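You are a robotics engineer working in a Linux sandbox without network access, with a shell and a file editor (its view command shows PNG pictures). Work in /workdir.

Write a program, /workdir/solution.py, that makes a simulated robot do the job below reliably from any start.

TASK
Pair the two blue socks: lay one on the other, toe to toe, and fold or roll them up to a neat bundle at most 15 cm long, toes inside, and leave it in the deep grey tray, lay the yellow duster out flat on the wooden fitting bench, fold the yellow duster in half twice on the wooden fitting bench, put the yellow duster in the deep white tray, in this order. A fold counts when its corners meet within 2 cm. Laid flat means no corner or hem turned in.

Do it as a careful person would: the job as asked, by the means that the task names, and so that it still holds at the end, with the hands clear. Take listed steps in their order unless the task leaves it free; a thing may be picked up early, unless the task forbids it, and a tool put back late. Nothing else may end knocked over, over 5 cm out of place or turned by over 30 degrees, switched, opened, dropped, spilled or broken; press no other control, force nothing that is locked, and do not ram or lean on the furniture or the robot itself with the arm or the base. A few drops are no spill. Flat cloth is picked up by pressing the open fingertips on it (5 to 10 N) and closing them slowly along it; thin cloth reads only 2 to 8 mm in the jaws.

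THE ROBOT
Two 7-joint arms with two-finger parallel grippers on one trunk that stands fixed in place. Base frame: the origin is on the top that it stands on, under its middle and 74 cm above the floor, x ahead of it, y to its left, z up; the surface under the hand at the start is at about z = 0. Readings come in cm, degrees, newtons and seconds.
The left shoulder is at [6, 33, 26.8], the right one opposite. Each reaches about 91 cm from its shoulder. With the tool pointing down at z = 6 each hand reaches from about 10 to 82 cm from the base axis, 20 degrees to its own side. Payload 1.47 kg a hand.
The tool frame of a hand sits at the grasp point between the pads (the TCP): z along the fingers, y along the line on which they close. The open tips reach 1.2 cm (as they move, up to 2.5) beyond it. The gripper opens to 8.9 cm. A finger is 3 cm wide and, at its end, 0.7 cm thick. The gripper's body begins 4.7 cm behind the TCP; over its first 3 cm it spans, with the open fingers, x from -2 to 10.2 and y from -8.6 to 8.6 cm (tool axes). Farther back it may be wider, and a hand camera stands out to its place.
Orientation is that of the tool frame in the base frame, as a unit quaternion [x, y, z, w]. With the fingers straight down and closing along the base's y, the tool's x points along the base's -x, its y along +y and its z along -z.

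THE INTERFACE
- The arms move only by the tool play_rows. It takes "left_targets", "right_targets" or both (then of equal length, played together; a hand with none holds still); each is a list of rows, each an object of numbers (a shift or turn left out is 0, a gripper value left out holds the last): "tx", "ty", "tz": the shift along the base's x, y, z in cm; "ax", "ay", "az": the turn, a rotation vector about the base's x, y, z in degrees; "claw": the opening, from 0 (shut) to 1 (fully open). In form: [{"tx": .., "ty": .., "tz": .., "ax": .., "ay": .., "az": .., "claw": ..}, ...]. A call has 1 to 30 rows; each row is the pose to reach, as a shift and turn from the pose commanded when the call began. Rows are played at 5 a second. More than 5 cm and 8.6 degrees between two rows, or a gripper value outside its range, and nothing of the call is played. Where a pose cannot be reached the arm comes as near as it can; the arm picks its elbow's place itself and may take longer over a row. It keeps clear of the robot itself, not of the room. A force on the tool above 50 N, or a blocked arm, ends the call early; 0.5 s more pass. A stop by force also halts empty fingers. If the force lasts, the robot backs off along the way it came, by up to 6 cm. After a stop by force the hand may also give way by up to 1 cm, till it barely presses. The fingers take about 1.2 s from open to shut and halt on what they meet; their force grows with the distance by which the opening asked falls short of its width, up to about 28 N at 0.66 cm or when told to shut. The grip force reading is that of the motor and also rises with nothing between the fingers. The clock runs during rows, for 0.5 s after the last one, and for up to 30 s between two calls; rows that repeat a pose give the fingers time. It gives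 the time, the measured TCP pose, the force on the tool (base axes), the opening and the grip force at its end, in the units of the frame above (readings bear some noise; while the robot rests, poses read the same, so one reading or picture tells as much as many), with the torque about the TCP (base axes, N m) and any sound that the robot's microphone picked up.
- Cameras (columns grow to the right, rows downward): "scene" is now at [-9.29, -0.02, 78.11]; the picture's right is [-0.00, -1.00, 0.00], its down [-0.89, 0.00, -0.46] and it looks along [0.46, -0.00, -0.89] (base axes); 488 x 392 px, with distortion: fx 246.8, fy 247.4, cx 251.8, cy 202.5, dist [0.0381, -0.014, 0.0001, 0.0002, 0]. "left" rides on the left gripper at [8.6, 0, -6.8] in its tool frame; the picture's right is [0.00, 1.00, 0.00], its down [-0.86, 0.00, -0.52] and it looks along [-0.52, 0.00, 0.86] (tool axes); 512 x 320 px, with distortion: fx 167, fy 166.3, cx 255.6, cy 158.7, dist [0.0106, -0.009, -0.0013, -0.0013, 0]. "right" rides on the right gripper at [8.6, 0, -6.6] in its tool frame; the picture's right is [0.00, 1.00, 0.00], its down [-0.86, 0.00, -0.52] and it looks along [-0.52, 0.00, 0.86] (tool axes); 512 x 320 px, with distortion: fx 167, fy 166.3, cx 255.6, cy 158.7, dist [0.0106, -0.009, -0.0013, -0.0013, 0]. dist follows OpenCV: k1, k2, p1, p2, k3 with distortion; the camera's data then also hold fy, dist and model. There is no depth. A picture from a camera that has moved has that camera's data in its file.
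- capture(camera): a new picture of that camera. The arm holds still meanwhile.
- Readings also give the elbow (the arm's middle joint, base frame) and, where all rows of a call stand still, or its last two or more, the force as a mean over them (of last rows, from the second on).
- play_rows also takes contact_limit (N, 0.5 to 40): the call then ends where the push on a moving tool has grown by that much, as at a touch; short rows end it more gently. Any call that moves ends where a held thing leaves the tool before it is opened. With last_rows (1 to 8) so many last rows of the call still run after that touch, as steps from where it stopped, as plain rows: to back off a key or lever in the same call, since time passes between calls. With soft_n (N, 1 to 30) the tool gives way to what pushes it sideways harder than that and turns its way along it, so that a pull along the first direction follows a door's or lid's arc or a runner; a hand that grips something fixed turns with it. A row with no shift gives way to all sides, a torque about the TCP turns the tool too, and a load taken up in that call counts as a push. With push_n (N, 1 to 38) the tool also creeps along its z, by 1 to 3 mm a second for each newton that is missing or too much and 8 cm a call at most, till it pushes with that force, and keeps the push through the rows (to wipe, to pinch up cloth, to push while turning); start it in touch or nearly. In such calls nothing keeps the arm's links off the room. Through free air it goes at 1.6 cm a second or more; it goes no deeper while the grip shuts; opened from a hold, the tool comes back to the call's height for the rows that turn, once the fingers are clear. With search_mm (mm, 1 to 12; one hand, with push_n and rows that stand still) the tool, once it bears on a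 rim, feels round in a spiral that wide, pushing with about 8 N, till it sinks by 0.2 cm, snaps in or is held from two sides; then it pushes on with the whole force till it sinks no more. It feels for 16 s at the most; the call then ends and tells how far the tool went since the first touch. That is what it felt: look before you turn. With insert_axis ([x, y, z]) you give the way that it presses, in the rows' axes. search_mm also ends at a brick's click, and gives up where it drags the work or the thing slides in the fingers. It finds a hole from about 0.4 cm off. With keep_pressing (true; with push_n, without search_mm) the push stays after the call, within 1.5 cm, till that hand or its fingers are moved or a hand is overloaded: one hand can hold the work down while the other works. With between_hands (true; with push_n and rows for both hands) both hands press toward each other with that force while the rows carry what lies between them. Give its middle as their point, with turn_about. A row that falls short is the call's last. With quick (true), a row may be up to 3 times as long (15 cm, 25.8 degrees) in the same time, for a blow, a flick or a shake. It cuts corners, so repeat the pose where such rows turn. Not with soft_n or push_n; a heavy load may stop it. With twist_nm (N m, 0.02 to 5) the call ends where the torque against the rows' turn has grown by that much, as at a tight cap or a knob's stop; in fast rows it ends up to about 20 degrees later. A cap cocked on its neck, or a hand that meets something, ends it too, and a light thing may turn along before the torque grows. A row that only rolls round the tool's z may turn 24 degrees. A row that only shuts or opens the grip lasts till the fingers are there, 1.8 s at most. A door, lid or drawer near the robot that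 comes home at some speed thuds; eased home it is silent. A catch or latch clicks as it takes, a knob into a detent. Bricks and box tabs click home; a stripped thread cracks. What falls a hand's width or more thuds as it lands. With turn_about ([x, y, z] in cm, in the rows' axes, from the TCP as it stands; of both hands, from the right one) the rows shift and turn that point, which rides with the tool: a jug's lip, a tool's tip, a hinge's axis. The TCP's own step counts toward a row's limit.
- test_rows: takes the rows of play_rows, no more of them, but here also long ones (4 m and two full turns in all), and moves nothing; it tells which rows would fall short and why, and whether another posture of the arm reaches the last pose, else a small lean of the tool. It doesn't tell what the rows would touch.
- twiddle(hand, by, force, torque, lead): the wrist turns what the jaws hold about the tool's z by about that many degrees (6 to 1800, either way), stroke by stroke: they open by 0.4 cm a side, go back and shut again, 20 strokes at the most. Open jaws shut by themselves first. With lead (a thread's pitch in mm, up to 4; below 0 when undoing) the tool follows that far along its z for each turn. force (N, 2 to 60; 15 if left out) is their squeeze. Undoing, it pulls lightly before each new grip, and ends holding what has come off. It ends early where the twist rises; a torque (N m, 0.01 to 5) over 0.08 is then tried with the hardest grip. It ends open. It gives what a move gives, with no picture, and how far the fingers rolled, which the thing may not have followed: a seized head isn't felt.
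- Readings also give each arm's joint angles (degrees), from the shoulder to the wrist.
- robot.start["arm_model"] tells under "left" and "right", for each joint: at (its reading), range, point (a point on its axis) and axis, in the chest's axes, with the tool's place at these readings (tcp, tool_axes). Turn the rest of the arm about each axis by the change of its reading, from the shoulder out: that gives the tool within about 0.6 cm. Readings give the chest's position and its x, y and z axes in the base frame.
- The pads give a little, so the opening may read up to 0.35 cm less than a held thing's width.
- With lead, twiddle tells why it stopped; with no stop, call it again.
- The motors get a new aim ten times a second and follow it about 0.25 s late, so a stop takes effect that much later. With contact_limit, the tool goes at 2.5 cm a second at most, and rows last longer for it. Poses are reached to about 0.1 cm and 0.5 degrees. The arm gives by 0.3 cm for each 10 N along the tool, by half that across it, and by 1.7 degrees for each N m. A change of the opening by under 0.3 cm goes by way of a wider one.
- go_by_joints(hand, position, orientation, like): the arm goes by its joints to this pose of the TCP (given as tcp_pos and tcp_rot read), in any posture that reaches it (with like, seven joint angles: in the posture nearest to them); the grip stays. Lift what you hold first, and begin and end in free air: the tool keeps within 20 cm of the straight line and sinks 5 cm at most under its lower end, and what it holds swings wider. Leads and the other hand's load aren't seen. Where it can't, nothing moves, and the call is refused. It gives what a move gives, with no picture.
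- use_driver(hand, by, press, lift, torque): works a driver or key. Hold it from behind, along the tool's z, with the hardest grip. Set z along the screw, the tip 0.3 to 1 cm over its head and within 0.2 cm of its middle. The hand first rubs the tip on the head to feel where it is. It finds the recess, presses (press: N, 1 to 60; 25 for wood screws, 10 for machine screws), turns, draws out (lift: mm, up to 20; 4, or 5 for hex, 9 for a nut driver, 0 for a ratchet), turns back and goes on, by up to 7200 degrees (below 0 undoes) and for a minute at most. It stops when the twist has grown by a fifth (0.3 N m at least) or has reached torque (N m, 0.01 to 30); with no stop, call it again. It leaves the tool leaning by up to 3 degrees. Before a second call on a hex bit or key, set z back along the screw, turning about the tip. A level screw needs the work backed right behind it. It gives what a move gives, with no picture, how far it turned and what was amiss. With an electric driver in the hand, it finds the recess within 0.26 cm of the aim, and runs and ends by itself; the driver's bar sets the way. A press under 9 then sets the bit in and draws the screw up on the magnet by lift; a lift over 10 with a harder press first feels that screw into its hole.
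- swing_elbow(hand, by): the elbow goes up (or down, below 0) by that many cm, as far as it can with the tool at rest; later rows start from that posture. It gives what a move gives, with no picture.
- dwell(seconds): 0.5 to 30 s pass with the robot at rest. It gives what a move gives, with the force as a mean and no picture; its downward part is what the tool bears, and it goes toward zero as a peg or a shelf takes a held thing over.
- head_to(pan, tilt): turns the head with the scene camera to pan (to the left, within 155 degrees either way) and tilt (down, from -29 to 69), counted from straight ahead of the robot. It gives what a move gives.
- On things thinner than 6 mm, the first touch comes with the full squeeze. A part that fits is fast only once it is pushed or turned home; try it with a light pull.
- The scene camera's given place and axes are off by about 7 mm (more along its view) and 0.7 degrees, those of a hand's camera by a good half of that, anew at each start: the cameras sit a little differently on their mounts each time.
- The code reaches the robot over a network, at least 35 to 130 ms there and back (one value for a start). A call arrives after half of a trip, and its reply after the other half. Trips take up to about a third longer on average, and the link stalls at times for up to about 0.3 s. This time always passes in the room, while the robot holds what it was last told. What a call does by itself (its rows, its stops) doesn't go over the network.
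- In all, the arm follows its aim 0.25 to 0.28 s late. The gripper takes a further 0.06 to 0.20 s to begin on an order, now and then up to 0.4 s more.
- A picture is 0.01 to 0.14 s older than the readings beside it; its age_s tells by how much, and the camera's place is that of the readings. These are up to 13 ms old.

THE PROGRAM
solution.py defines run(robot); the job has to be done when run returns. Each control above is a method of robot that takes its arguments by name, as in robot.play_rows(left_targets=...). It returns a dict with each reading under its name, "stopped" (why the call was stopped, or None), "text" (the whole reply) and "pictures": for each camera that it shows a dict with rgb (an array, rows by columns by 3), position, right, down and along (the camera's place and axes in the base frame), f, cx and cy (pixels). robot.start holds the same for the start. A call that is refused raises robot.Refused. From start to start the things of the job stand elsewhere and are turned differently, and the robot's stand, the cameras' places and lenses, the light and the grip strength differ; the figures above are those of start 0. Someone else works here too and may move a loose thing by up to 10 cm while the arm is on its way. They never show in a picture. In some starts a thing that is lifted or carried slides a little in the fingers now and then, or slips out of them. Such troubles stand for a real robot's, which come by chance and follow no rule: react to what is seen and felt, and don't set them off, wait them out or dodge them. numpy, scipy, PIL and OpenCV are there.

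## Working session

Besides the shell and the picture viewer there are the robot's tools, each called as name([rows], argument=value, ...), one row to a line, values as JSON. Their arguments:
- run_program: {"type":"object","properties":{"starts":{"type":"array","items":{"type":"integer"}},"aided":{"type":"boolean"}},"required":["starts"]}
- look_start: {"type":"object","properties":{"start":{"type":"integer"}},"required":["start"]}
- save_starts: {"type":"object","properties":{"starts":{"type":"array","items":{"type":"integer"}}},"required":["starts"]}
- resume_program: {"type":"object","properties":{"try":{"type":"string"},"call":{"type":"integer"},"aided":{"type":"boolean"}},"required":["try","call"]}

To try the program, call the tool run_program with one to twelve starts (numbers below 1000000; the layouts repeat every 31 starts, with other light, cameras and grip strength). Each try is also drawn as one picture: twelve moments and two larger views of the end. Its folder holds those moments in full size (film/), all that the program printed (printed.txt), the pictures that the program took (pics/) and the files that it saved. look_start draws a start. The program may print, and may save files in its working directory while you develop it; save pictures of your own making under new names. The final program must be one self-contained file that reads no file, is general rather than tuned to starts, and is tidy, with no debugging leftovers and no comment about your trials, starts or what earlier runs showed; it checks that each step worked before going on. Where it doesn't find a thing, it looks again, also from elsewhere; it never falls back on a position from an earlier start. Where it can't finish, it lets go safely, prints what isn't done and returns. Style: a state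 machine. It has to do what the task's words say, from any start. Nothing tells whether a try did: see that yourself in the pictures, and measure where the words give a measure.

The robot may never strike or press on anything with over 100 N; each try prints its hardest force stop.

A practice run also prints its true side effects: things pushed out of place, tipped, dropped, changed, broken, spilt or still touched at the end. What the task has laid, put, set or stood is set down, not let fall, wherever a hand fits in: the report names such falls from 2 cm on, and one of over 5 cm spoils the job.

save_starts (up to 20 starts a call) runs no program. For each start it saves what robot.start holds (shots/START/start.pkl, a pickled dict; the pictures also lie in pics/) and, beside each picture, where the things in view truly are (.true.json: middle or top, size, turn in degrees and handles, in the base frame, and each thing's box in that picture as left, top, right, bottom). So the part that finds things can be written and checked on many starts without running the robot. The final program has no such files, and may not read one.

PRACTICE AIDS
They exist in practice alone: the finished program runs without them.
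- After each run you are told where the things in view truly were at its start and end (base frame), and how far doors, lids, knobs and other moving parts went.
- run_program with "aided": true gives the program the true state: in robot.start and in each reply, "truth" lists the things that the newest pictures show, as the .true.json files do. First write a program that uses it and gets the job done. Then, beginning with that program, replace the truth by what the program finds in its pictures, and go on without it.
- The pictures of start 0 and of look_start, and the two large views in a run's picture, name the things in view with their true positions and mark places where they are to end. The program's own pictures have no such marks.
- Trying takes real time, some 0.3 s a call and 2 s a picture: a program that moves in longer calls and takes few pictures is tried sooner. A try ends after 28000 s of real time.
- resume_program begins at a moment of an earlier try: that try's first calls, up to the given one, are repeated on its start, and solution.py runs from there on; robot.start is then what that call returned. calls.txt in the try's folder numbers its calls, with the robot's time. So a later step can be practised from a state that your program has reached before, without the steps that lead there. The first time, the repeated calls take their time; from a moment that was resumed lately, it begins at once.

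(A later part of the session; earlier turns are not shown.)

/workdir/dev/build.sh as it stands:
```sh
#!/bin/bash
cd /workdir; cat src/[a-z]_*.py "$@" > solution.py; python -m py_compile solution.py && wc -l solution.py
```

```bash
cd /workdir; sed -n 40,80p dev/t_dry.py | cut -c1-260; timeout 200 python dev/t_dry.py 5 2>&1 | tail -12 | cut -c1-260
```

```text
        print('    flap',round(p[0],1),h,g.xy.round(),goal.round(),'rims %.1f lim %.1f wall %.1f robot %.1f idle %.1f'%(R.off_rims(replace(g,lean=a[3]*8),f.opening),arm.limits.min(),R.off_walls(arm).min(),R.off_robot(arm).min(),arm.gap(R.idle[OTHER[h]]).min())
    return p
_ph=plan_halving
def plan_halving(*a):
    p=_ph(*a); out.append('H%.1f'%p[0]); return p
_pp=plan_place
def plan_place(R,h,t,f,*a):
    p=_pp(R,h,t,f,*a)
    if p[0]<-1.5 and sys._getframe(1).f_code.co_name=='stow': out.append('P%s%.1f l%d'%('D' if f is QUARTERED else 'S',p[0],norm(p[1].lean)))
    return p
_ps=plan_stow
def plan_stow(R,f,e,i,*a):
    p=_ps(R,f,e,i,*a)
    if p[0]<-3 and sys._getframe(1).f_code.co_name=='stow': out.append('W%s%.1f rim%.1f'%('D' if f is QUARTERED else 'S',p[0],R.off_rims(replace(p[2],lean=i*12.),f.opening)))
    return p
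for l in list(map(int,sys.argv[1:])) or range(31):
    r=Fake(l,False); J=Job(r); R=J.room=J.arms.room=r.room=layout(l); A=J.arms; A.travel({}); A.picture=lambda c:None; out=[]; cpu=time.time()
    def find_tray(n): A.look(replace(R.trays[n],size=R.trays[n].size+4)); return R.trays[n]
    J.find_tray=find_tray
    def step(name,sh,only=None):
        def find(n): b=Box.around(np.vstack([s.outline for s in sh])); A.look(replace(b,size=b.size+5)); return sh
        J.find=find; r.worst={}; nm='look'
        try:
            nxt=getattr(J,'inspect_'+name)(); nm=nxt and nxt.__name__
            if nxt and not nm.startswith('insp'): nxt()
            bad={k:x for k,x in r.worst.items() if x<{'wall':-.3,'clear':-1,'range':2}[k]}
            if bad: out.append(f'{nm} {bad}'.replace("'",''))
            return nm
        except Setback as e: out.append(f'{nm} !{e}'); J.put_down(); return nm
    for k in('white','grey'): R.trays.setdefault(k,Box(R.bench.centre+unit(R.bench.angle)*-52,0.,np.full(2,20.)))
    socks=[poly(fit(T0,T)(S0.outline)) for T in things(l,'sock')[:2]]
    if len(socks)==2:
        if step('socks',socks)=='draw_sock':
            try: J.stack_socks()
            except Setback as e: out.append(f'stack !{e}'); J.put_down()
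        if J.stack:
            low=J.stack.lower; J.leg=low.leg; step('socks',[low.shape])
            for L in(22.,12.): step('socks',[poly(Box(low.cuff-low.leg*L/2,heading(low.leg),np.array([L,10.])).corners())])
            step('socks',[poly(Box(R.trays['grey'].centre,R.trays['grey'].angle,np.array([12,10.])).corners())])
    else: out.append('NOSOCKS')
    fs=sorted(f for f in glob.glob('/workdir/runs/0[23]*/views/*inspect_duster0*') if int(f.split('start')[1].split('/')[0])%31==l); seq=[]
5 25 cpu25 sw64 el2 H-36.5 | H-15.3 | H-28.5 | H-29.8 | H-14.8 | H-1.5 | H-10.2 | H-7.4 | H-27.7 | H-1.0 | H-33.9 | H-41.2 | H-28.5 | H-8.9 | H-9.8 | H-6.8 | H-8.3 | H-5.7 | H-34.8 | H-14.4 | H-7.3 | H-28.5 | H-15.3 | H-12.4 | H-1.4 | H-1.4
```

run_program(starts=[682,686,689,690,691,693,697,700,701,702,708,713], aided=true)

```text
start 682: the program ran to its end; ended at 0 s after 0 calls; force stops 0; side effects: none; picture: runs/045_start682/film.png
truly, at the start (base frame, cm): blue sock middle [40.0, 58.6, 0.3], its own corners (two of the hem, then the upper outer ends) [[21.9, 63.0, 0.6], [39.4, 50.2, 0.2], [59.4, 60.1, 0.3], [55.7, 66.7, 0.6]], the middle of its top edge [37.2, 59.8, 0.2], 100% lying open; blue sock middle [40.0, 46.9, 0.3], its own corners (two of the hem, then the upper outer ends) [[21.9, 51.3, 0.6], [39.4, 38.5, 0.2], [59.4, 48.4, 0.3], [55.7, 55.0, 0.6]], the middle of its top edge [37.2, 48.1, 0.2], 100% lying open; yellow duster middle [56.2, 32.4, 1.9], its own corners [[65.4, 38.7, 1.5], [64.7, 28.0, 0.3], [45.4, 26.5, 0.5], [60.3, 42.5, 1.5]], 30% lying open; wooden fitting bench top [34.5, -0.5, 0.0], turned -90.0 degrees; deep white tray top [25.5, 9.8, 0.4], turned -34.0 degrees; deep white tray middle [25.5, 9.8, 2.3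], turned -34.0 degrees
truly, at the end (base frame, cm): blue sock middle [40.0, 58.6, 0.3], its own corners (two of the hem, then the upper outer ends) [[21.9, 63.0, 0.6], [39.4, 50.2, 0.2], [59.4, 60.1, 0.3], [55.7, 66.7, 0.6]], the middle of its top edge [37.2, 59.8, 0.2], 100% lying open; blue sock middle [40.0, 46.9, 0.3], its own corners (two of the hem, then the upper outer ends) [[21.9, 51.3, 0.6], [39.4, 38.5, 0.2], [59.4, 48.4, 0.3], [55.7, 55.0, 0.6]], the middle of its top edge [37.2, 48.1, 0.2], 100% lying open; yellow duster middle [56.2, 32.4, 1.9], its own corners [[65.4, 38.7, 1.5], [64.7, 28.0, 0.3], [45.4, 26.5, 0.5], [60.3, 42.5, 1.5]], 30% lying open; wooden fitting bench top [34.5, -0.5, 0.0], turned -90.0 degrees; deep white tray top [25.5, 9.8, 0.4], turned -34.0 degrees; deep white tray middle [25.5, 9.8, 2.3], turned -34.0 degrees
EXC TypeError("'float' object is not subscriptable")

start 686: the program ran to its end; ended at 0 s after 0 calls; force stops 0; side effects: none; picture: runs/045_start686/film.png
truly, at the start (base frame, cm): blue sock middle [40.0, 58.6, 0.3], its own corners (two of the hem, then the upper outer ends) [[21.9, 63.0, 0.6], [39.4, 50.2, 0.2], [59.4, 60.1, 0.3], [55.7, 66.7, 0.6]], the middle of its top edge [37.2, 59.8, 0.2], 100% lying open; blue sock middle [40.0, 46.9, 0.3], its own corners (two of the hem, then the upper outer ends) [[21.9, 51.3, 0.6], [39.4, 38.5, 0.2], [59.4, 48.4, 0.3], [55.7, 55.0, 0.6]], the middle of its top edge [37.2, 48.1, 0.2], 100% lying open; yellow duster middle [56.2, 32.4, 1.9], its own corners [[65.4, 38.7, 1.5], [64.7, 28.0, 0.3], [45.4, 26.5, 0.5], [60.3, 42.5, 1.5]], 30% lying open; wooden fitting bench top [34.5, -0.5, 0.0], turned -90.0 degrees; deep white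 tray top [21.3, 16.4, 0.4], turned 8.0 degrees; deep white tray middle [21.3, 16.4, 2.3], turned 8.0 degrees; deep grey tray middle [7.8, 52.7, 2.3], turned -171.0 degrees
truly, at the end (base frame, cm): blue sock middle [40.0, 58.6, 0.3], its own corners (two of the hem, then the upper outer ends) [[21.9, 63.0, 0.6], [39.4, 50.2, 0.2], [59.4, 60.1, 0.3], [55.7, 66.7, 0.6]], the middle of its top edge [37.2, 59.8, 0.2], 100% lying open; blue sock middle [40.0, 46.9, 0.3], its own corners (two of the hem, then the upper outer ends) [[21.9, 51.3, 0.6], [39.4, 38.5, 0.2], [59.4, 48.4, 0.3], [55.7, 55.0, 0.6]], the middle of its top edge [37.2, 48.1, 0.2], 100% lying open; yellow duster middle [56.2, 32.4, 1.9], its own corners [[65.4, 38.7, 1.5], [64.7, 28.0, 0.3], [45.4, 26.5, 0.5], [60.3, 42.5, 1.5]], 30% lying open; wooden fitting bench top [34.5, -0.5, 0.0], turned -90.0 degrees; deep white tray top [21.3, 16.4, 0.4], turned 8.0 degrees; deep white tray middle [21.3, 16.4, 2.3], turned 8.0 degrees; deep grey tray middle [7.8, 52.7, 2.3], turned -171.0 degrees
EXC TypeError("'float' object is not subscriptable")

start 689: the program ran to its end; ended at 0 s after 0 calls; force stops 0; side effects: none; picture: runs/045_start689/film.png
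truly, at the start (base frame, cm): blue sock middle [40.0, 58.7, 0.3], its own corners (two of the hem, then the upper outer ends) [[21.9, 63.0, 0.6], [39.3, 50.2, 0.2], [59.4, 60.1, 0.3], [55.6, 66.7, 0.6]], the middle of its top edge [37.2, 59.8, 0.2], 100% lying open; blue sock middle [40.0, 47.0, 0.3], its own corners (two of the hem, then the upper outer ends) [[21.9, 51.3, 0.6], [39.3, 38.5, 0.2], [59.4, 48.4, 0.3], [55.6, 55.0, 0.6]], the middle of its top edge [37.2, 48.1, 0.2], 100% lying open; yellow duster middle [56.2, 32.5, 1.9], its own corners [[65.4, 38.7, 1.5], [64.6, 28.0, 0.3], [45.4, 26.5, 0.5], [60.3, 42.5, 1.5]], 30% lying open; wooden fitting bench top [34.5, -0.5, 0.0], turned -90.0 degrees; deep white tray top [16.4, 13.0, 0.4], turned 88.0 degrees; deep white tray middle [16.4, 13.0, 2.3], turned 88.0 degrees; deep grey tray middle [11.6, 51.8, 2.3], turned -89.0 degrees
truly, at the end (base frame, cm): blue sock middle [40.0, 58.7, 0.3], its own corners (two of the hem, then the upper outer ends) [[21.9, 63.0, 0.6], [39.3, 50.2, 0.2], [59.4, 60.1, 0.3], [55.6, 66.7, 0.6]], the middle of its top edge [37.2, 59.8, 0.2], 100% lying open; blue sock middle [40.0, 47.0, 0.3], its own corners (two of the hem, then the upper outer ends) [[21.9, 51.3, 0.6], [39.3, 38.5, 0.2], [59.4, 48.4, 0.3], [55.6, 55.0, 0.6]], the middle of its top edge [37.2, 48.1, 0.2], 100% lying open; yellow duster middle [56.2, 32.5, 1.9], its own corners [[65.4, 38.7, 1.5], [64.6, 28.0, 0.3], [45.4, 26.5, 0.5], [60.3, 42.5, 1.5]], 30% lying open; wooden fitting bench top [34.5, -0.5, 0.0], turned -90.0 degrees; deep white tray top [16.4, 13.0, 0.4], turned 88.0 degrees; deep white tray middle [16.4, 13.0, 2.3], turned 88.0 degrees; deep grey tray middle [11.6, 51.8, 2.3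], turned -89.0 degrees
EXC TypeError("'float' object is not subscriptable")

start 690: the program ran to its end; ended at 0 s after 0 calls; force stops 0; side effects: none; picture: runs/045_start690/film.png
truly, at the start (base frame, cm): blue sock middle [40.0, 58.7, 0.3], its own corners (two of the hem, then the upper outer ends) [[21.9, 63.0, 0.6], [39.3, 50.2, 0.2], [59.4, 60.1, 0.3], [55.6, 66.7, 0.6]], the middle of its top edge [37.2, 59.8, 0.2], 100% lying open; blue sock middle [40.0, 47.0, 0.3], its own corners (two of the hem, then the upper outer ends) [[21.9, 51.3, 0.6], [39.3, 38.5, 0.2], [59.4, 48.4, 0.3], [55.6, 55.0, 0.6]], the middle of its top edge [37.2, 48.1, 0.2], 100% lying open; yellow duster middle [56.2, 32.5, 1.9], its own corners [[65.4, 38.7, 1.5], [64.6, 28.0, 0.3], [45.4, 26.5, 0.5], [60.3, 42.5, 1.5]], 30% lying open; wooden fitting bench top [34.5, -0.5, 0.0], turned -90.0 degrees; deep white tray top [23.6, 15.4, 0.4], turned -98.0 degrees; deep white tray middle [23.6, 15.4, 2.3], turned -98.0 degrees; deep grey tray middle [9.8, 53.5, 2.3], turned -98.0 degrees
truly, at the end (base frame, cm): blue sock middle [40.0, 58.7, 0.3], its own corners (two of the hem, then the upper outer ends) [[21.9, 63.0, 0.6], [39.3, 50.2, 0.2], [59.4, 60.1, 0.3], [55.6, 66.7, 0.6]], the middle of its top edge [37.2, 59.8, 0.2], 100% lying open; blue sock middle [40.0, 47.0, 0.3], its own corners (two of the hem, then the upper outer ends) [[21.9, 51.3, 0.6], [39.3, 38.5, 0.2], [59.4, 48.4, 0.3], [55.6, 55.0, 0.6]], the middle of its top edge [37.2, 48.1, 0.2], 100% lying open; yellow duster middle [56.2, 32.5, 1.9], its own corners [[65.4, 38.7, 1.5], [64.6, 28.0, 0.3], [45.4, 26.5, 0.5], [60.3, 42.5, 1.5]], 30% lying open; wooden fitting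 bench top [34.5, -0.5, 0.0], turned -90.0 degrees; deep white tray top [23.6, 15.4, 0.4], turned -98.0 degrees; deep white tray middle [23.6, 15.4, 2.3], turned -98.0 degrees; deep grey tray middle [9.8, 53.5, 2.3], turned -98.0 degrees
EXC TypeError("'float' object is not subscriptable")

start 691: the program ran to its end; ended at 0 s after 0 calls; force stops 0; side effects: none; picture: runs/045_start691/film.png
truly, at the start (base frame, cm): blue sock middle [40.0, 58.6, 0.3], its own corners (two of the hem, then the upper outer ends) [[21.9, 63.0, 0.6], [39.4, 50.2, 0.2], [59.4, 60.1, 0.3], [55.7, 66.7, 0.6]], the middle of its top edge [37.2, 59.8, 0.2], 100% lying open; blue sock middle [40.0, 46.9, 0.3], its own corners (two of the hem, then the upper outer ends) [[21.9, 51.3, 0.6], [39.4, 38.5, 0.2], [59.4, 48.4, 0.3], [55.7, 55.0, 0.6]], the middle of its top edge [37.2, 48.1, 0.2], 100% lying open; yellow duster middle [56.2, 32.4, 1.9], its own corners [[65.4, 38.7, 1.5], [64.7, 28.0, 0.3], [45.4, 26.5, 0.5], [60.3, 42.5, 1.5]], 30% lying open; wooden fitting bench top [34.5, -0.5, 0.0], turned -90.0 degrees; deep white tray top [24.0, 18.1, 0.4], turned -77.0 degrees; deep white tray middle [24.0, 18.1, 2.3], turned -77.0 degrees
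truly, at the end (base frame, cm): blue sock middle [40.0, 58.6, 0.3], its own corners (two of the hem, then the upper outer ends) [[21.9, 63.0, 0.6], [39.4, 50.2, 0.2], [59.4, 60.1, 0.3], [55.7, 66.7, 0.6]], the middle of its top edge [37.2, 59.8, 0.2], 100% lying open; blue sock middle [40.0, 46.9, 0.3], its own corners (two of the hem, then the upper outer ends) [[21.9, 51.3, 0.6], [39.4, 38.5, 0.2], [59.4, 48.4, 0.3], [55.7, 55.0, 0.6]], the middle of its top edge [37.2, 48.1, 0.2], 100% lying open; yellow duster middle [56.2, 32.4, 1.9], its own corners [[65.4, 38.7, 1.5], [64.7, 28.0, 0.3], [45.4, 26.5, 0.5], [60.3, 42.5, 1.5]], 30% lying open; wooden fitting bench top [34.5, -0.5, 0.0], turned -90.0 degrees; deep white tray top [24.0, 18.1, 0.4], turned -77.0 degrees; deep white tray middle [24.0, 18.1, 2.3], turned -77.0 degrees
EXC TypeError("'float' object is not subscriptable")

start 693: the program ran to its end; ended at 0 s after 0 calls; force stops 0; side effects: none; picture: runs/045_start693/film.png
truly, at the start (base frame, cm): blue sock middle [40.0, 58.6, 0.3], its own corners (two of the hem, then the upper outer ends) [[21.9, 63.0, 0.6], [39.4, 50.2, 0.2], [59.4, 60.1, 0.3], [55.7, 66.7, 0.6]], the middle of its top edge [37.2, 59.8, 0.2], 100% lying open; blue sock middle [40.0, 46.9, 0.3], its own corners (two of the hem, then the upper outer ends) [[21.9, 51.3, 0.6], [39.4, 38.5, 0.2], [59.4, 48.4, 0.3], [55.7, 55.0, 0.6]], the middle of its top edge [37.2, 48.1, 0.2], 100% lying open; yellow duster middle [56.2, 32.4, 1.9], its own corners [[65.4, 38.7, 1.5], [64.7, 28.0, 0.3], [45.4, 26.5, 0.5], [60.3, 42.5, 1.5]], 30% lying open; wooden fitting bench top [34.5, -0.5, 0.0], turned -90.0 degrees; deep white tray top [22.3, 17.4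, 0.4], turned -98.0 degrees; deep grey tray middle [8.3, 51.4, 2.3], turned -90.0 degrees; deep white tray middle [22.3, 17.4, 2.3], turned -98.0 degrees
truly, at the end (base frame, cm): blue sock middle [40.0, 58.6, 0.3], its own corners (two of the hem, then the upper outer ends) [[21.9, 63.0, 0.6], [39.4, 50.2, 0.2], [59.4, 60.1, 0.3], [55.7, 66.7, 0.6]], the middle of its top edge [37.2, 59.8, 0.2], 100% lying open; blue sock middle [40.0, 46.9, 0.3], its own corners (two of the hem, then the upper outer ends) [[21.9, 51.3, 0.6], [39.4, 38.5, 0.2], [59.4, 48.4, 0.3], [55.7, 55.0, 0.6]], the middle of its top edge [37.2, 48.1, 0.2], 100% lying open; yellow duster middle [56.2, 32.4, 1.9], its own corners [[65.4, 38.7, 1.5], [64.7, 28.0, 0.3], [45.4, 26.5, 0.5], [60.3, 42.5, 1.5]], 30% lying open; wooden fitting bench top [34.5, -0.5, 0.0], turned -90.0 degrees; deep white tray top [22.3, 17.4, 0.4], turned -98.0 degrees; deep grey tray middle [8.3, 51.4, 2.3], turned -90.0 degrees; deep white tray middle [22.3, 17.4, 2.3], turned -98.0 degrees
EXC TypeError("'float' object is not subscriptable")

start 697: the program ran to its end; ended at 0 s after 0 calls; force stops 0; side effects: none; picture: runs/045_start697/film.png
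truly, at the start (base frame, cm): blue sock middle [40.0, 58.6, 0.3], its own corners (two of the hem, then the upper outer ends) [[21.9, 63.0, 0.6], [39.4, 50.2, 0.2], [59.4, 60.1, 0.3], [55.7, 66.7, 0.6]], the middle of its top edge [37.2, 59.8, 0.2], 100% lying open; blue sock middle [40.0, 46.9, 0.3], its own corners (two of the hem, then the upper outer ends) [[21.9, 51.3, 0.6], [39.4, 38.5, 0.2], [59.4, 48.4, 0.3], [55.7, 55.0, 0.6]], the middle of its top edge [37.2, 48.1, 0.2], 100% lying open; yellow duster middle [56.2, 32.4, 1.9], its own corners [[65.4, 38.7, 1.5], [64.7, 28.0, 0.3], [45.4, 26.5, 0.5], [60.3, 42.5, 1.5]], 30% lying open; wooden fitting bench top [34.5, -0.5, 0.0], turned -90.0 degrees; deep white tray top [28.8, 19.9, 0.4], turned -138.0 degrees; deep white tray middle [28.8, 19.9, 2.3], turned -138.0 degrees; deep grey tray middle [8.9, 53.7, 2.3], turned -94.0 degrees
truly, at the end (base frame, cm): blue sock middle [40.0, 58.6, 0.3], its own corners (two of the hem, then the upper outer ends) [[21.9, 63.0, 0.6], [39.4, 50.2, 0.2], [59.4, 60.1, 0.3], [55.7, 66.7, 0.6]], the middle of its top edge [37.2, 59.8, 0.2], 100% lying open; blue sock middle [40.0, 46.9, 0.3], its own corners (two of the hem, then the upper outer ends) [[21.9, 51.3, 0.6], [39.4, 38.5, 0.2], [59.4, 48.4, 0.3], [55.7, 55.0, 0.6]], the middle of its top edge [37.2, 48.1, 0.2], 100% lying open; yellow duster middle [56.2, 32.4, 1.9], its own corners [[65.4, 38.7, 1.5], [64.7, 28.0, 0.3], [45.4, 26.5, 0.5], [60.3, 42.5, 1.5]], 30% lying open; wooden fitting bench top [34.5, -0.5, 0.0], turned -90.0 degrees; deep white tray top [28.8, 19.9, 0.4], turned -138.0 degrees; deep white tray middle [28.8, 19.9, 2.3], turned -138.0 degrees; deep grey tray middle [8.9, 53.7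, 2.3], turned -94.0 degrees
EXC TypeError("'float' object is not subscriptable")

start 700: the program ran to its end; ended at 0 s after 0 calls; force stops 0; side effects: none; picture: runs/045_start700/film.png
truly, at the start (base frame, cm): blue sock middle [40.0, 58.6, 0.3], its own corners (two of the hem, then the upper outer ends) [[21.9, 63.0, 0.6], [39.4, 50.2, 0.2], [59.4, 60.1, 0.3], [55.7, 66.7, 0.6]], the middle of its top edge [37.2, 59.8, 0.2], 100% lying open; blue sock middle [40.0, 46.9, 0.3], its own corners (two of the hem, then the upper outer ends) [[21.9, 51.3, 0.6], [39.4, 38.5, 0.2], [59.4, 48.4, 0.3], [55.7, 55.0, 0.6]], the middle of its top edge [37.2, 48.1, 0.2], 100% lying open; yellow duster middle [56.2, 32.4, 1.9], its own corners [[65.4, 38.7, 1.5], [64.7, 28.0, 0.3], [45.4, 26.5, 0.5], [60.3, 42.5, 1.5]], 30% lying open; wooden fitting bench top [34.5, -0.5, 0.0], turned -90.0 degrees; deep white tray top [29.5, 19.6, 0.4], turned -48.0 degrees; deep white tray middle [29.5, 19.6, 2.3], turned -48.0 degrees
truly, at the end (base frame, cm): blue sock middle [40.0, 58.6, 0.3], its own corners (two of the hem, then the upper outer ends) [[21.9, 63.0, 0.6], [39.4, 50.2, 0.2], [59.4, 60.1, 0.3], [55.7, 66.7, 0.6]], the middle of its top edge [37.2, 59.8, 0.2], 100% lying open; blue sock middle [40.0, 46.9, 0.3], its own corners (two of the hem, then the upper outer ends) [[21.9, 51.3, 0.6], [39.4, 38.5, 0.2], [59.4, 48.4, 0.3], [55.7, 55.0, 0.6]], the middle of its top edge [37.2, 48.1, 0.2], 100% lying open; yellow duster middle [56.2, 32.4, 1.9], its own corners [[65.4, 38.7, 1.5], [64.7, 28.0, 0.3], [45.4, 26.5, 0.5], [60.3, 42.5, 1.5]], 30% lying open; wooden fitting bench top [34.5, -0.5, 0.0], turned -90.0 degrees; deep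 white tray top [29.5, 19.6, 0.4], turned -48.0 degrees; deep white tray middle [29.5, 19.6, 2.3], turned -48.0 degrees
EXC TypeError("'float' object is not subscriptable")

start 701: the program ran to its end; ended at 0 s after 0 calls; force stops 0; side effects: none; picture: runs/045_start701/film.png
truly, at the start (base frame, cm): blue sock middle [40.0, 58.7, 0.3], its own corners (two of the hem, then the upper outer ends) [[21.9, 63.0, 0.6], [39.3, 50.2, 0.2], [59.4, 60.1, 0.3], [55.6, 66.7, 0.6]], the middle of its top edge [37.2, 59.8, 0.2], 100% lying open; blue sock middle [40.0, 47.0, 0.3], its own corners (two of the hem, then the upper outer ends) [[21.9, 51.3, 0.6], [39.3, 38.5, 0.2], [59.4, 48.4, 0.3], [55.6, 55.0, 0.6]], the middle of its top edge [37.2, 48.1, 0.2], 100% lying open; yellow duster middle [56.2, 32.5, 1.9], its own corners [[65.4, 38.7, 1.5], [64.6, 28.0, 0.3], [45.4, 26.5, 0.5], [60.3, 42.5, 1.5]], 30% lying open; wooden fitting bench top [34.5, -0.5, 0.0], turned -90.0 degrees; deep white tray top [30.3, 21.4, 0.4], turned -123.0 degrees; deep white tray middle [30.3, 21.4, 2.3], turned -123.0 degrees; deep grey tray middle [6.7, 53.6, 2.3], turned -86.0 degrees
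truly, at the end (base frame, cm): blue sock middle [40.0, 58.7, 0.3], its own corners (two of the hem, then the upper outer ends) [[21.9, 63.0, 0.6], [39.3, 50.2, 0.2], [59.4, 60.1, 0.3], [55.6, 66.7, 0.6]], the middle of its top edge [37.2, 59.8, 0.2], 100% lying open; blue sock middle [40.0, 47.0, 0.3], its own corners (two of the hem, then the upper outer ends) [[21.9, 51.3, 0.6], [39.3, 38.5, 0.2], [59.4, 48.4, 0.3], [55.6, 55.0, 0.6]], the middle of its top edge [37.2, 48.1, 0.2], 100% lying open; yellow duster middle [56.2, 32.5, 1.9], its own corners [[65.4, 38.7, 1.5], [64.6, 28.0, 0.3], [45.4, 26.5, 0.5], [60.3, 42.5, 1.5]], 30% lying open; wooden fitting bench top [34.5, -0.5, 0.0], turned -90.0 degrees; deep white tray top [30.3, 21.4, 0.4], turned -123.0 degrees; deep white tray middle [30.3, 21.4, 2.3], turned -123.0 degrees; deep grey tray middle [6.7, 53.6, 2.3], turned -86.0 degrees
EXC TypeError("'float' object is not subscriptable")

start 702: the program ran to its end; ended at 0 s after 0 calls; force stops 0; side effects: none; picture: runs/045_start702/film.png
truly, at the start (base frame, cm): blue sock middle [40.0, 58.7, 0.3], its own corners (two of the hem, then the upper outer ends) [[21.9, 63.0, 0.6], [39.3, 50.2, 0.2], [59.4, 60.1, 0.3], [55.6, 66.7, 0.6]], the middle of its top edge [37.2, 59.8, 0.2], 100% lying open; blue sock middle [40.0, 47.0, 0.3], its own corners (two of the hem, then the upper outer ends) [[21.9, 51.3, 0.6], [39.3, 38.5, 0.2], [59.4, 48.4, 0.3], [55.6, 55.0, 0.6]], the middle of its top edge [37.2, 48.1, 0.2], 100% lying open; yellow duster middle [56.2, 32.5, 1.9], its own corners [[65.4, 38.7, 1.5], [64.6, 28.0, 0.3], [45.4, 26.5, 0.5], [60.3, 42.5, 1.5]], 30% lying open; wooden fitting bench top [34.5, -0.5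, 0.0], turned -90.0 degrees; deep white tray top [18.0, 14.5, 0.4], turned 97.0 degrees; deep white tray middle [18.0, 14.5, 2.3], turned 97.0 degrees; deep grey tray middle [7.3, 52.1, 2.3], turned -81.0 degrees
truly, at the end (base frame, cm): blue sock middle [40.0, 58.7, 0.3], its own corners (two of the hem, then the upper outer ends) [[21.9, 63.0, 0.6], [39.3, 50.2, 0.2], [59.4, 60.1, 0.3], [55.6, 66.7, 0.6]], the middle of its top edge [37.2, 59.8, 0.2], 100% lying open; blue sock middle [40.0, 47.0, 0.3], its own corners (two of the hem, then the upper outer ends) [[21.9, 51.3, 0.6], [39.3, 38.5, 0.2], [59.4, 48.4, 0.3], [55.6, 55.0, 0.6]], the middle of its top edge [37.2, 48.1, 0.2], 100% lying open; yellow duster middle [56.2, 32.5, 1.9], its own corners [[65.4, 38.7, 1.5], [64.6, 28.0, 0.3], [45.4, 26.5, 0.5], [60.3, 42.5, 1.5]], 30% lying open; wooden fitting bench top [34.5, -0.5, 0.0], turned -90.0 degrees; deep white tray top [18.0, 14.5, 0.4], turned 97.0 degrees; deep white tray middle [18.0, 14.5, 2.3], turned 97.0 degrees; deep grey tray middle [7.3, 52.1, 2.3], turned -81.0 degrees
EXC TypeError("'float' object is not subscriptable")

start 708: the program ran to its end; ended at 0 s after 0 calls; force stops 0; side effects: none; picture: runs/045_start708/film.png
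truly, at the start (base frame, cm): blue sock middle [40.0, 58.7, 0.3], its own corners (two of the hem, then the upper outer ends) [[21.9, 63.0, 0.6], [39.3, 50.2, 0.2], [59.4, 60.1, 0.3], [55.6, 66.7, 0.6]], the middle of its top edge [37.2, 59.8, 0.2], 100% lying open; blue sock middle [40.0, 47.0, 0.3], its own corners (two of the hem, then the upper outer ends) [[21.9, 51.3, 0.6], [39.3, 38.5, 0.2], [59.4, 48.4, 0.3], [55.6, 55.0, 0.6]], the middle of its top edge [37.2, 48.1, 0.2], 100% lying open; yellow duster middle [56.2, 32.5, 1.9], its own corners [[65.4, 38.7, 1.5], [64.6, 28.0, 0.3], [45.4, 26.5, 0.5], [60.3, 42.5, 1.5]], 30% lying open; wooden fitting bench top [34.5, -0.5, 0.0], turned -90.0 degrees; deep white tray top [24.3, 13.0, 0.4], turned 130.0 degrees; deep grey tray middle [9.2, 50.0, 2.3], turned 179.0 degrees; deep white tray middle [24.3, 13.0, 2.3], turned 130.0 degrees
truly, at the end (base frame, cm): blue sock middle [40.0, 58.7, 0.3], its own corners (two of the hem, then the upper outer ends) [[21.9, 63.0, 0.6], [39.3, 50.2, 0.2], [59.4, 60.1, 0.3], [55.6, 66.7, 0.6]], the middle of its top edge [37.2, 59.8, 0.2], 100% lying open; blue sock middle [40.0, 47.0, 0.3], its own corners (two of the hem, then the upper outer ends) [[21.9, 51.3, 0.6], [39.3, 38.5, 0.2], [59.4, 48.4, 0.3], [55.6, 55.0, 0.6]], the middle of its top edge [37.2, 48.1, 0.2], 100% lying open; yellow duster middle [56.2, 32.5, 1.9], its own corners [[65.4, 38.7, 1.5], [64.6, 28.0, 0.3], [45.4, 26.5, 0.5], [60.3, 42.5, 1.5]], 30% lying open; wooden fitting bench top [34.5, -0.5, 0.0], turned -90.0 degrees; deep white tray top [24.3, 13.0, 0.4], turned 130.0 degrees; deep grey tray middle [9.2, 50.0, 2.3], turned 179.0 degrees; deep white tray middle [24.3, 13.0, 2.3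], turned 130.0 degrees
EXC TypeError("'float' object is not subscriptable")

start 713: the program ran to its end; ended at 0 s after 0 calls; force stops 0; side effects: none; picture: runs/045_start713/film.png
truly, at the start (base frame, cm): blue sock middle [40.0, 58.6, 0.3], its own corners (two of the hem, then the upper outer ends) [[21.9, 63.0, 0.6], [39.4, 50.2, 0.2], [59.4, 60.1, 0.3], [55.7, 66.7, 0.6]], the middle of its top edge [37.2, 59.8, 0.2], 100% lying open; blue sock middle [40.0, 46.9, 0.3], its own corners (two of the hem, then the upper outer ends) [[21.9, 51.3, 0.6], [39.4, 38.5, 0.2], [59.4, 48.4, 0.3], [55.7, 55.0, 0.6]], the middle of its top edge [37.2, 48.1, 0.2], 100% lying open; yellow duster middle [56.2, 32.4, 1.9], its own corners [[65.4, 38.7, 1.5], [64.7, 28.0, 0.3], [45.4, 26.5, 0.5], [60.3, 42.5, 1.5]], 30% lying open; wooden fitting bench top [34.5, -0.5, 0.0], turned -90.0 degrees; deep white tray top [25.5, 9.8, 0.4], turned -34.0 degrees; deep white tray middle [25.5, 9.8, 2.3], turned -34.0 degrees; deep grey tray middle [7.2, 54.9, 2.3], turned -92.0 degrees
truly, at the end (base frame, cm): blue sock middle [40.0, 58.6, 0.3], its own corners (two of the hem, then the upper outer ends) [[21.9, 63.0, 0.6], [39.4, 50.2, 0.2], [59.4, 60.1, 0.3], [55.7, 66.7, 0.6]], the middle of its top edge [37.2, 59.8, 0.2], 100% lying open; blue sock middle [40.0, 46.9, 0.3], its own corners (two of the hem, then the upper outer ends) [[21.9, 51.3, 0.6], [39.4, 38.5, 0.2], [59.4, 48.4, 0.3], [55.7, 55.0, 0.6]], the middle of its top edge [37.2, 48.1, 0.2], 100% lying open; yellow duster middle [56.2, 32.4, 1.9], its own corners [[65.4, 38.7, 1.5], [64.7, 28.0, 0.3], [45.4, 26.5, 0.5], [60.3, 42.5, 1.5]], 30% lying open; wooden fitting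 bench top [34.5, -0.5, 0.0], turned -90.0 degrees; deep white tray top [25.5, 9.8, 0.4], turned -34.0 degrees; deep white tray middle [25.5, 9.8, 2.3], turned -34.0 degrees; deep grey tray middle [7.2, 54.9, 2.3], turned -92.0 degrees
EXC TypeError("'float' object is not subscriptable")
```

```bash
cd /workdir; tail -8 runs/045_start682/log.txt | cut -c1-200; grep -nwE "UP|BACK|WIDE|FR|JOB|ROBOT|layers|_of|_stow|_main" src/*.py dev/tail.py dev/hooks.py dev/lab.py dev/e26.py | grep -v '"""' | cut -c1-140
```

```text
  File "solution.py", line 279, in at_pose
    knuckle = normal(UP, flange)
  File "solution.py", line 99, in normal
    return a[..., [1, 2, 0]] * b[..., [2, 0, 1]] - a[..., [2, 0, 1]] * b[..., [1, 2, 0]]
           ~^^^^^^^^^^^^^^^^
TypeError: 'float' object is not subscriptable

end Wed Dec 23 05:01:24 2026
src/a_geometry.py:31:UP = np.array([0.0, 0.0, 1.0])
src/a_geometry.py:279:        knuckle = normal(UP, flange)
src/a_geometry.py:284:            left = direction(normal(UP, line))
src/a_geometry.py:299:        return angle_about(line, self.hinge, normal(UP, line))
src/a_geometry.py:306:            pivot = direction(normal(UP, self.upper)) * way
src/a_geometry.py:307:            turns = ((sign * UP, np.array([0.0, 1.0, 0.0]), pivot), (pivot, UP, self.upper), (sign * self.upper, pivot
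```

```bash
cd /workdir; sed -i 's/\bUP\b/HIGHER/g' dev/pat.py; sed -i "s/'UP'/'HIGHER'/g" dev/plan.txt; grep -c HIGHER dev/plan.txt; grep -nw HIGHER src/*.py; dev/build.sh dev/tail.py dev/hooks.py dev/lab.py dev/e26.py dev/pat.py
```

```text
1
2300 solution.py
```

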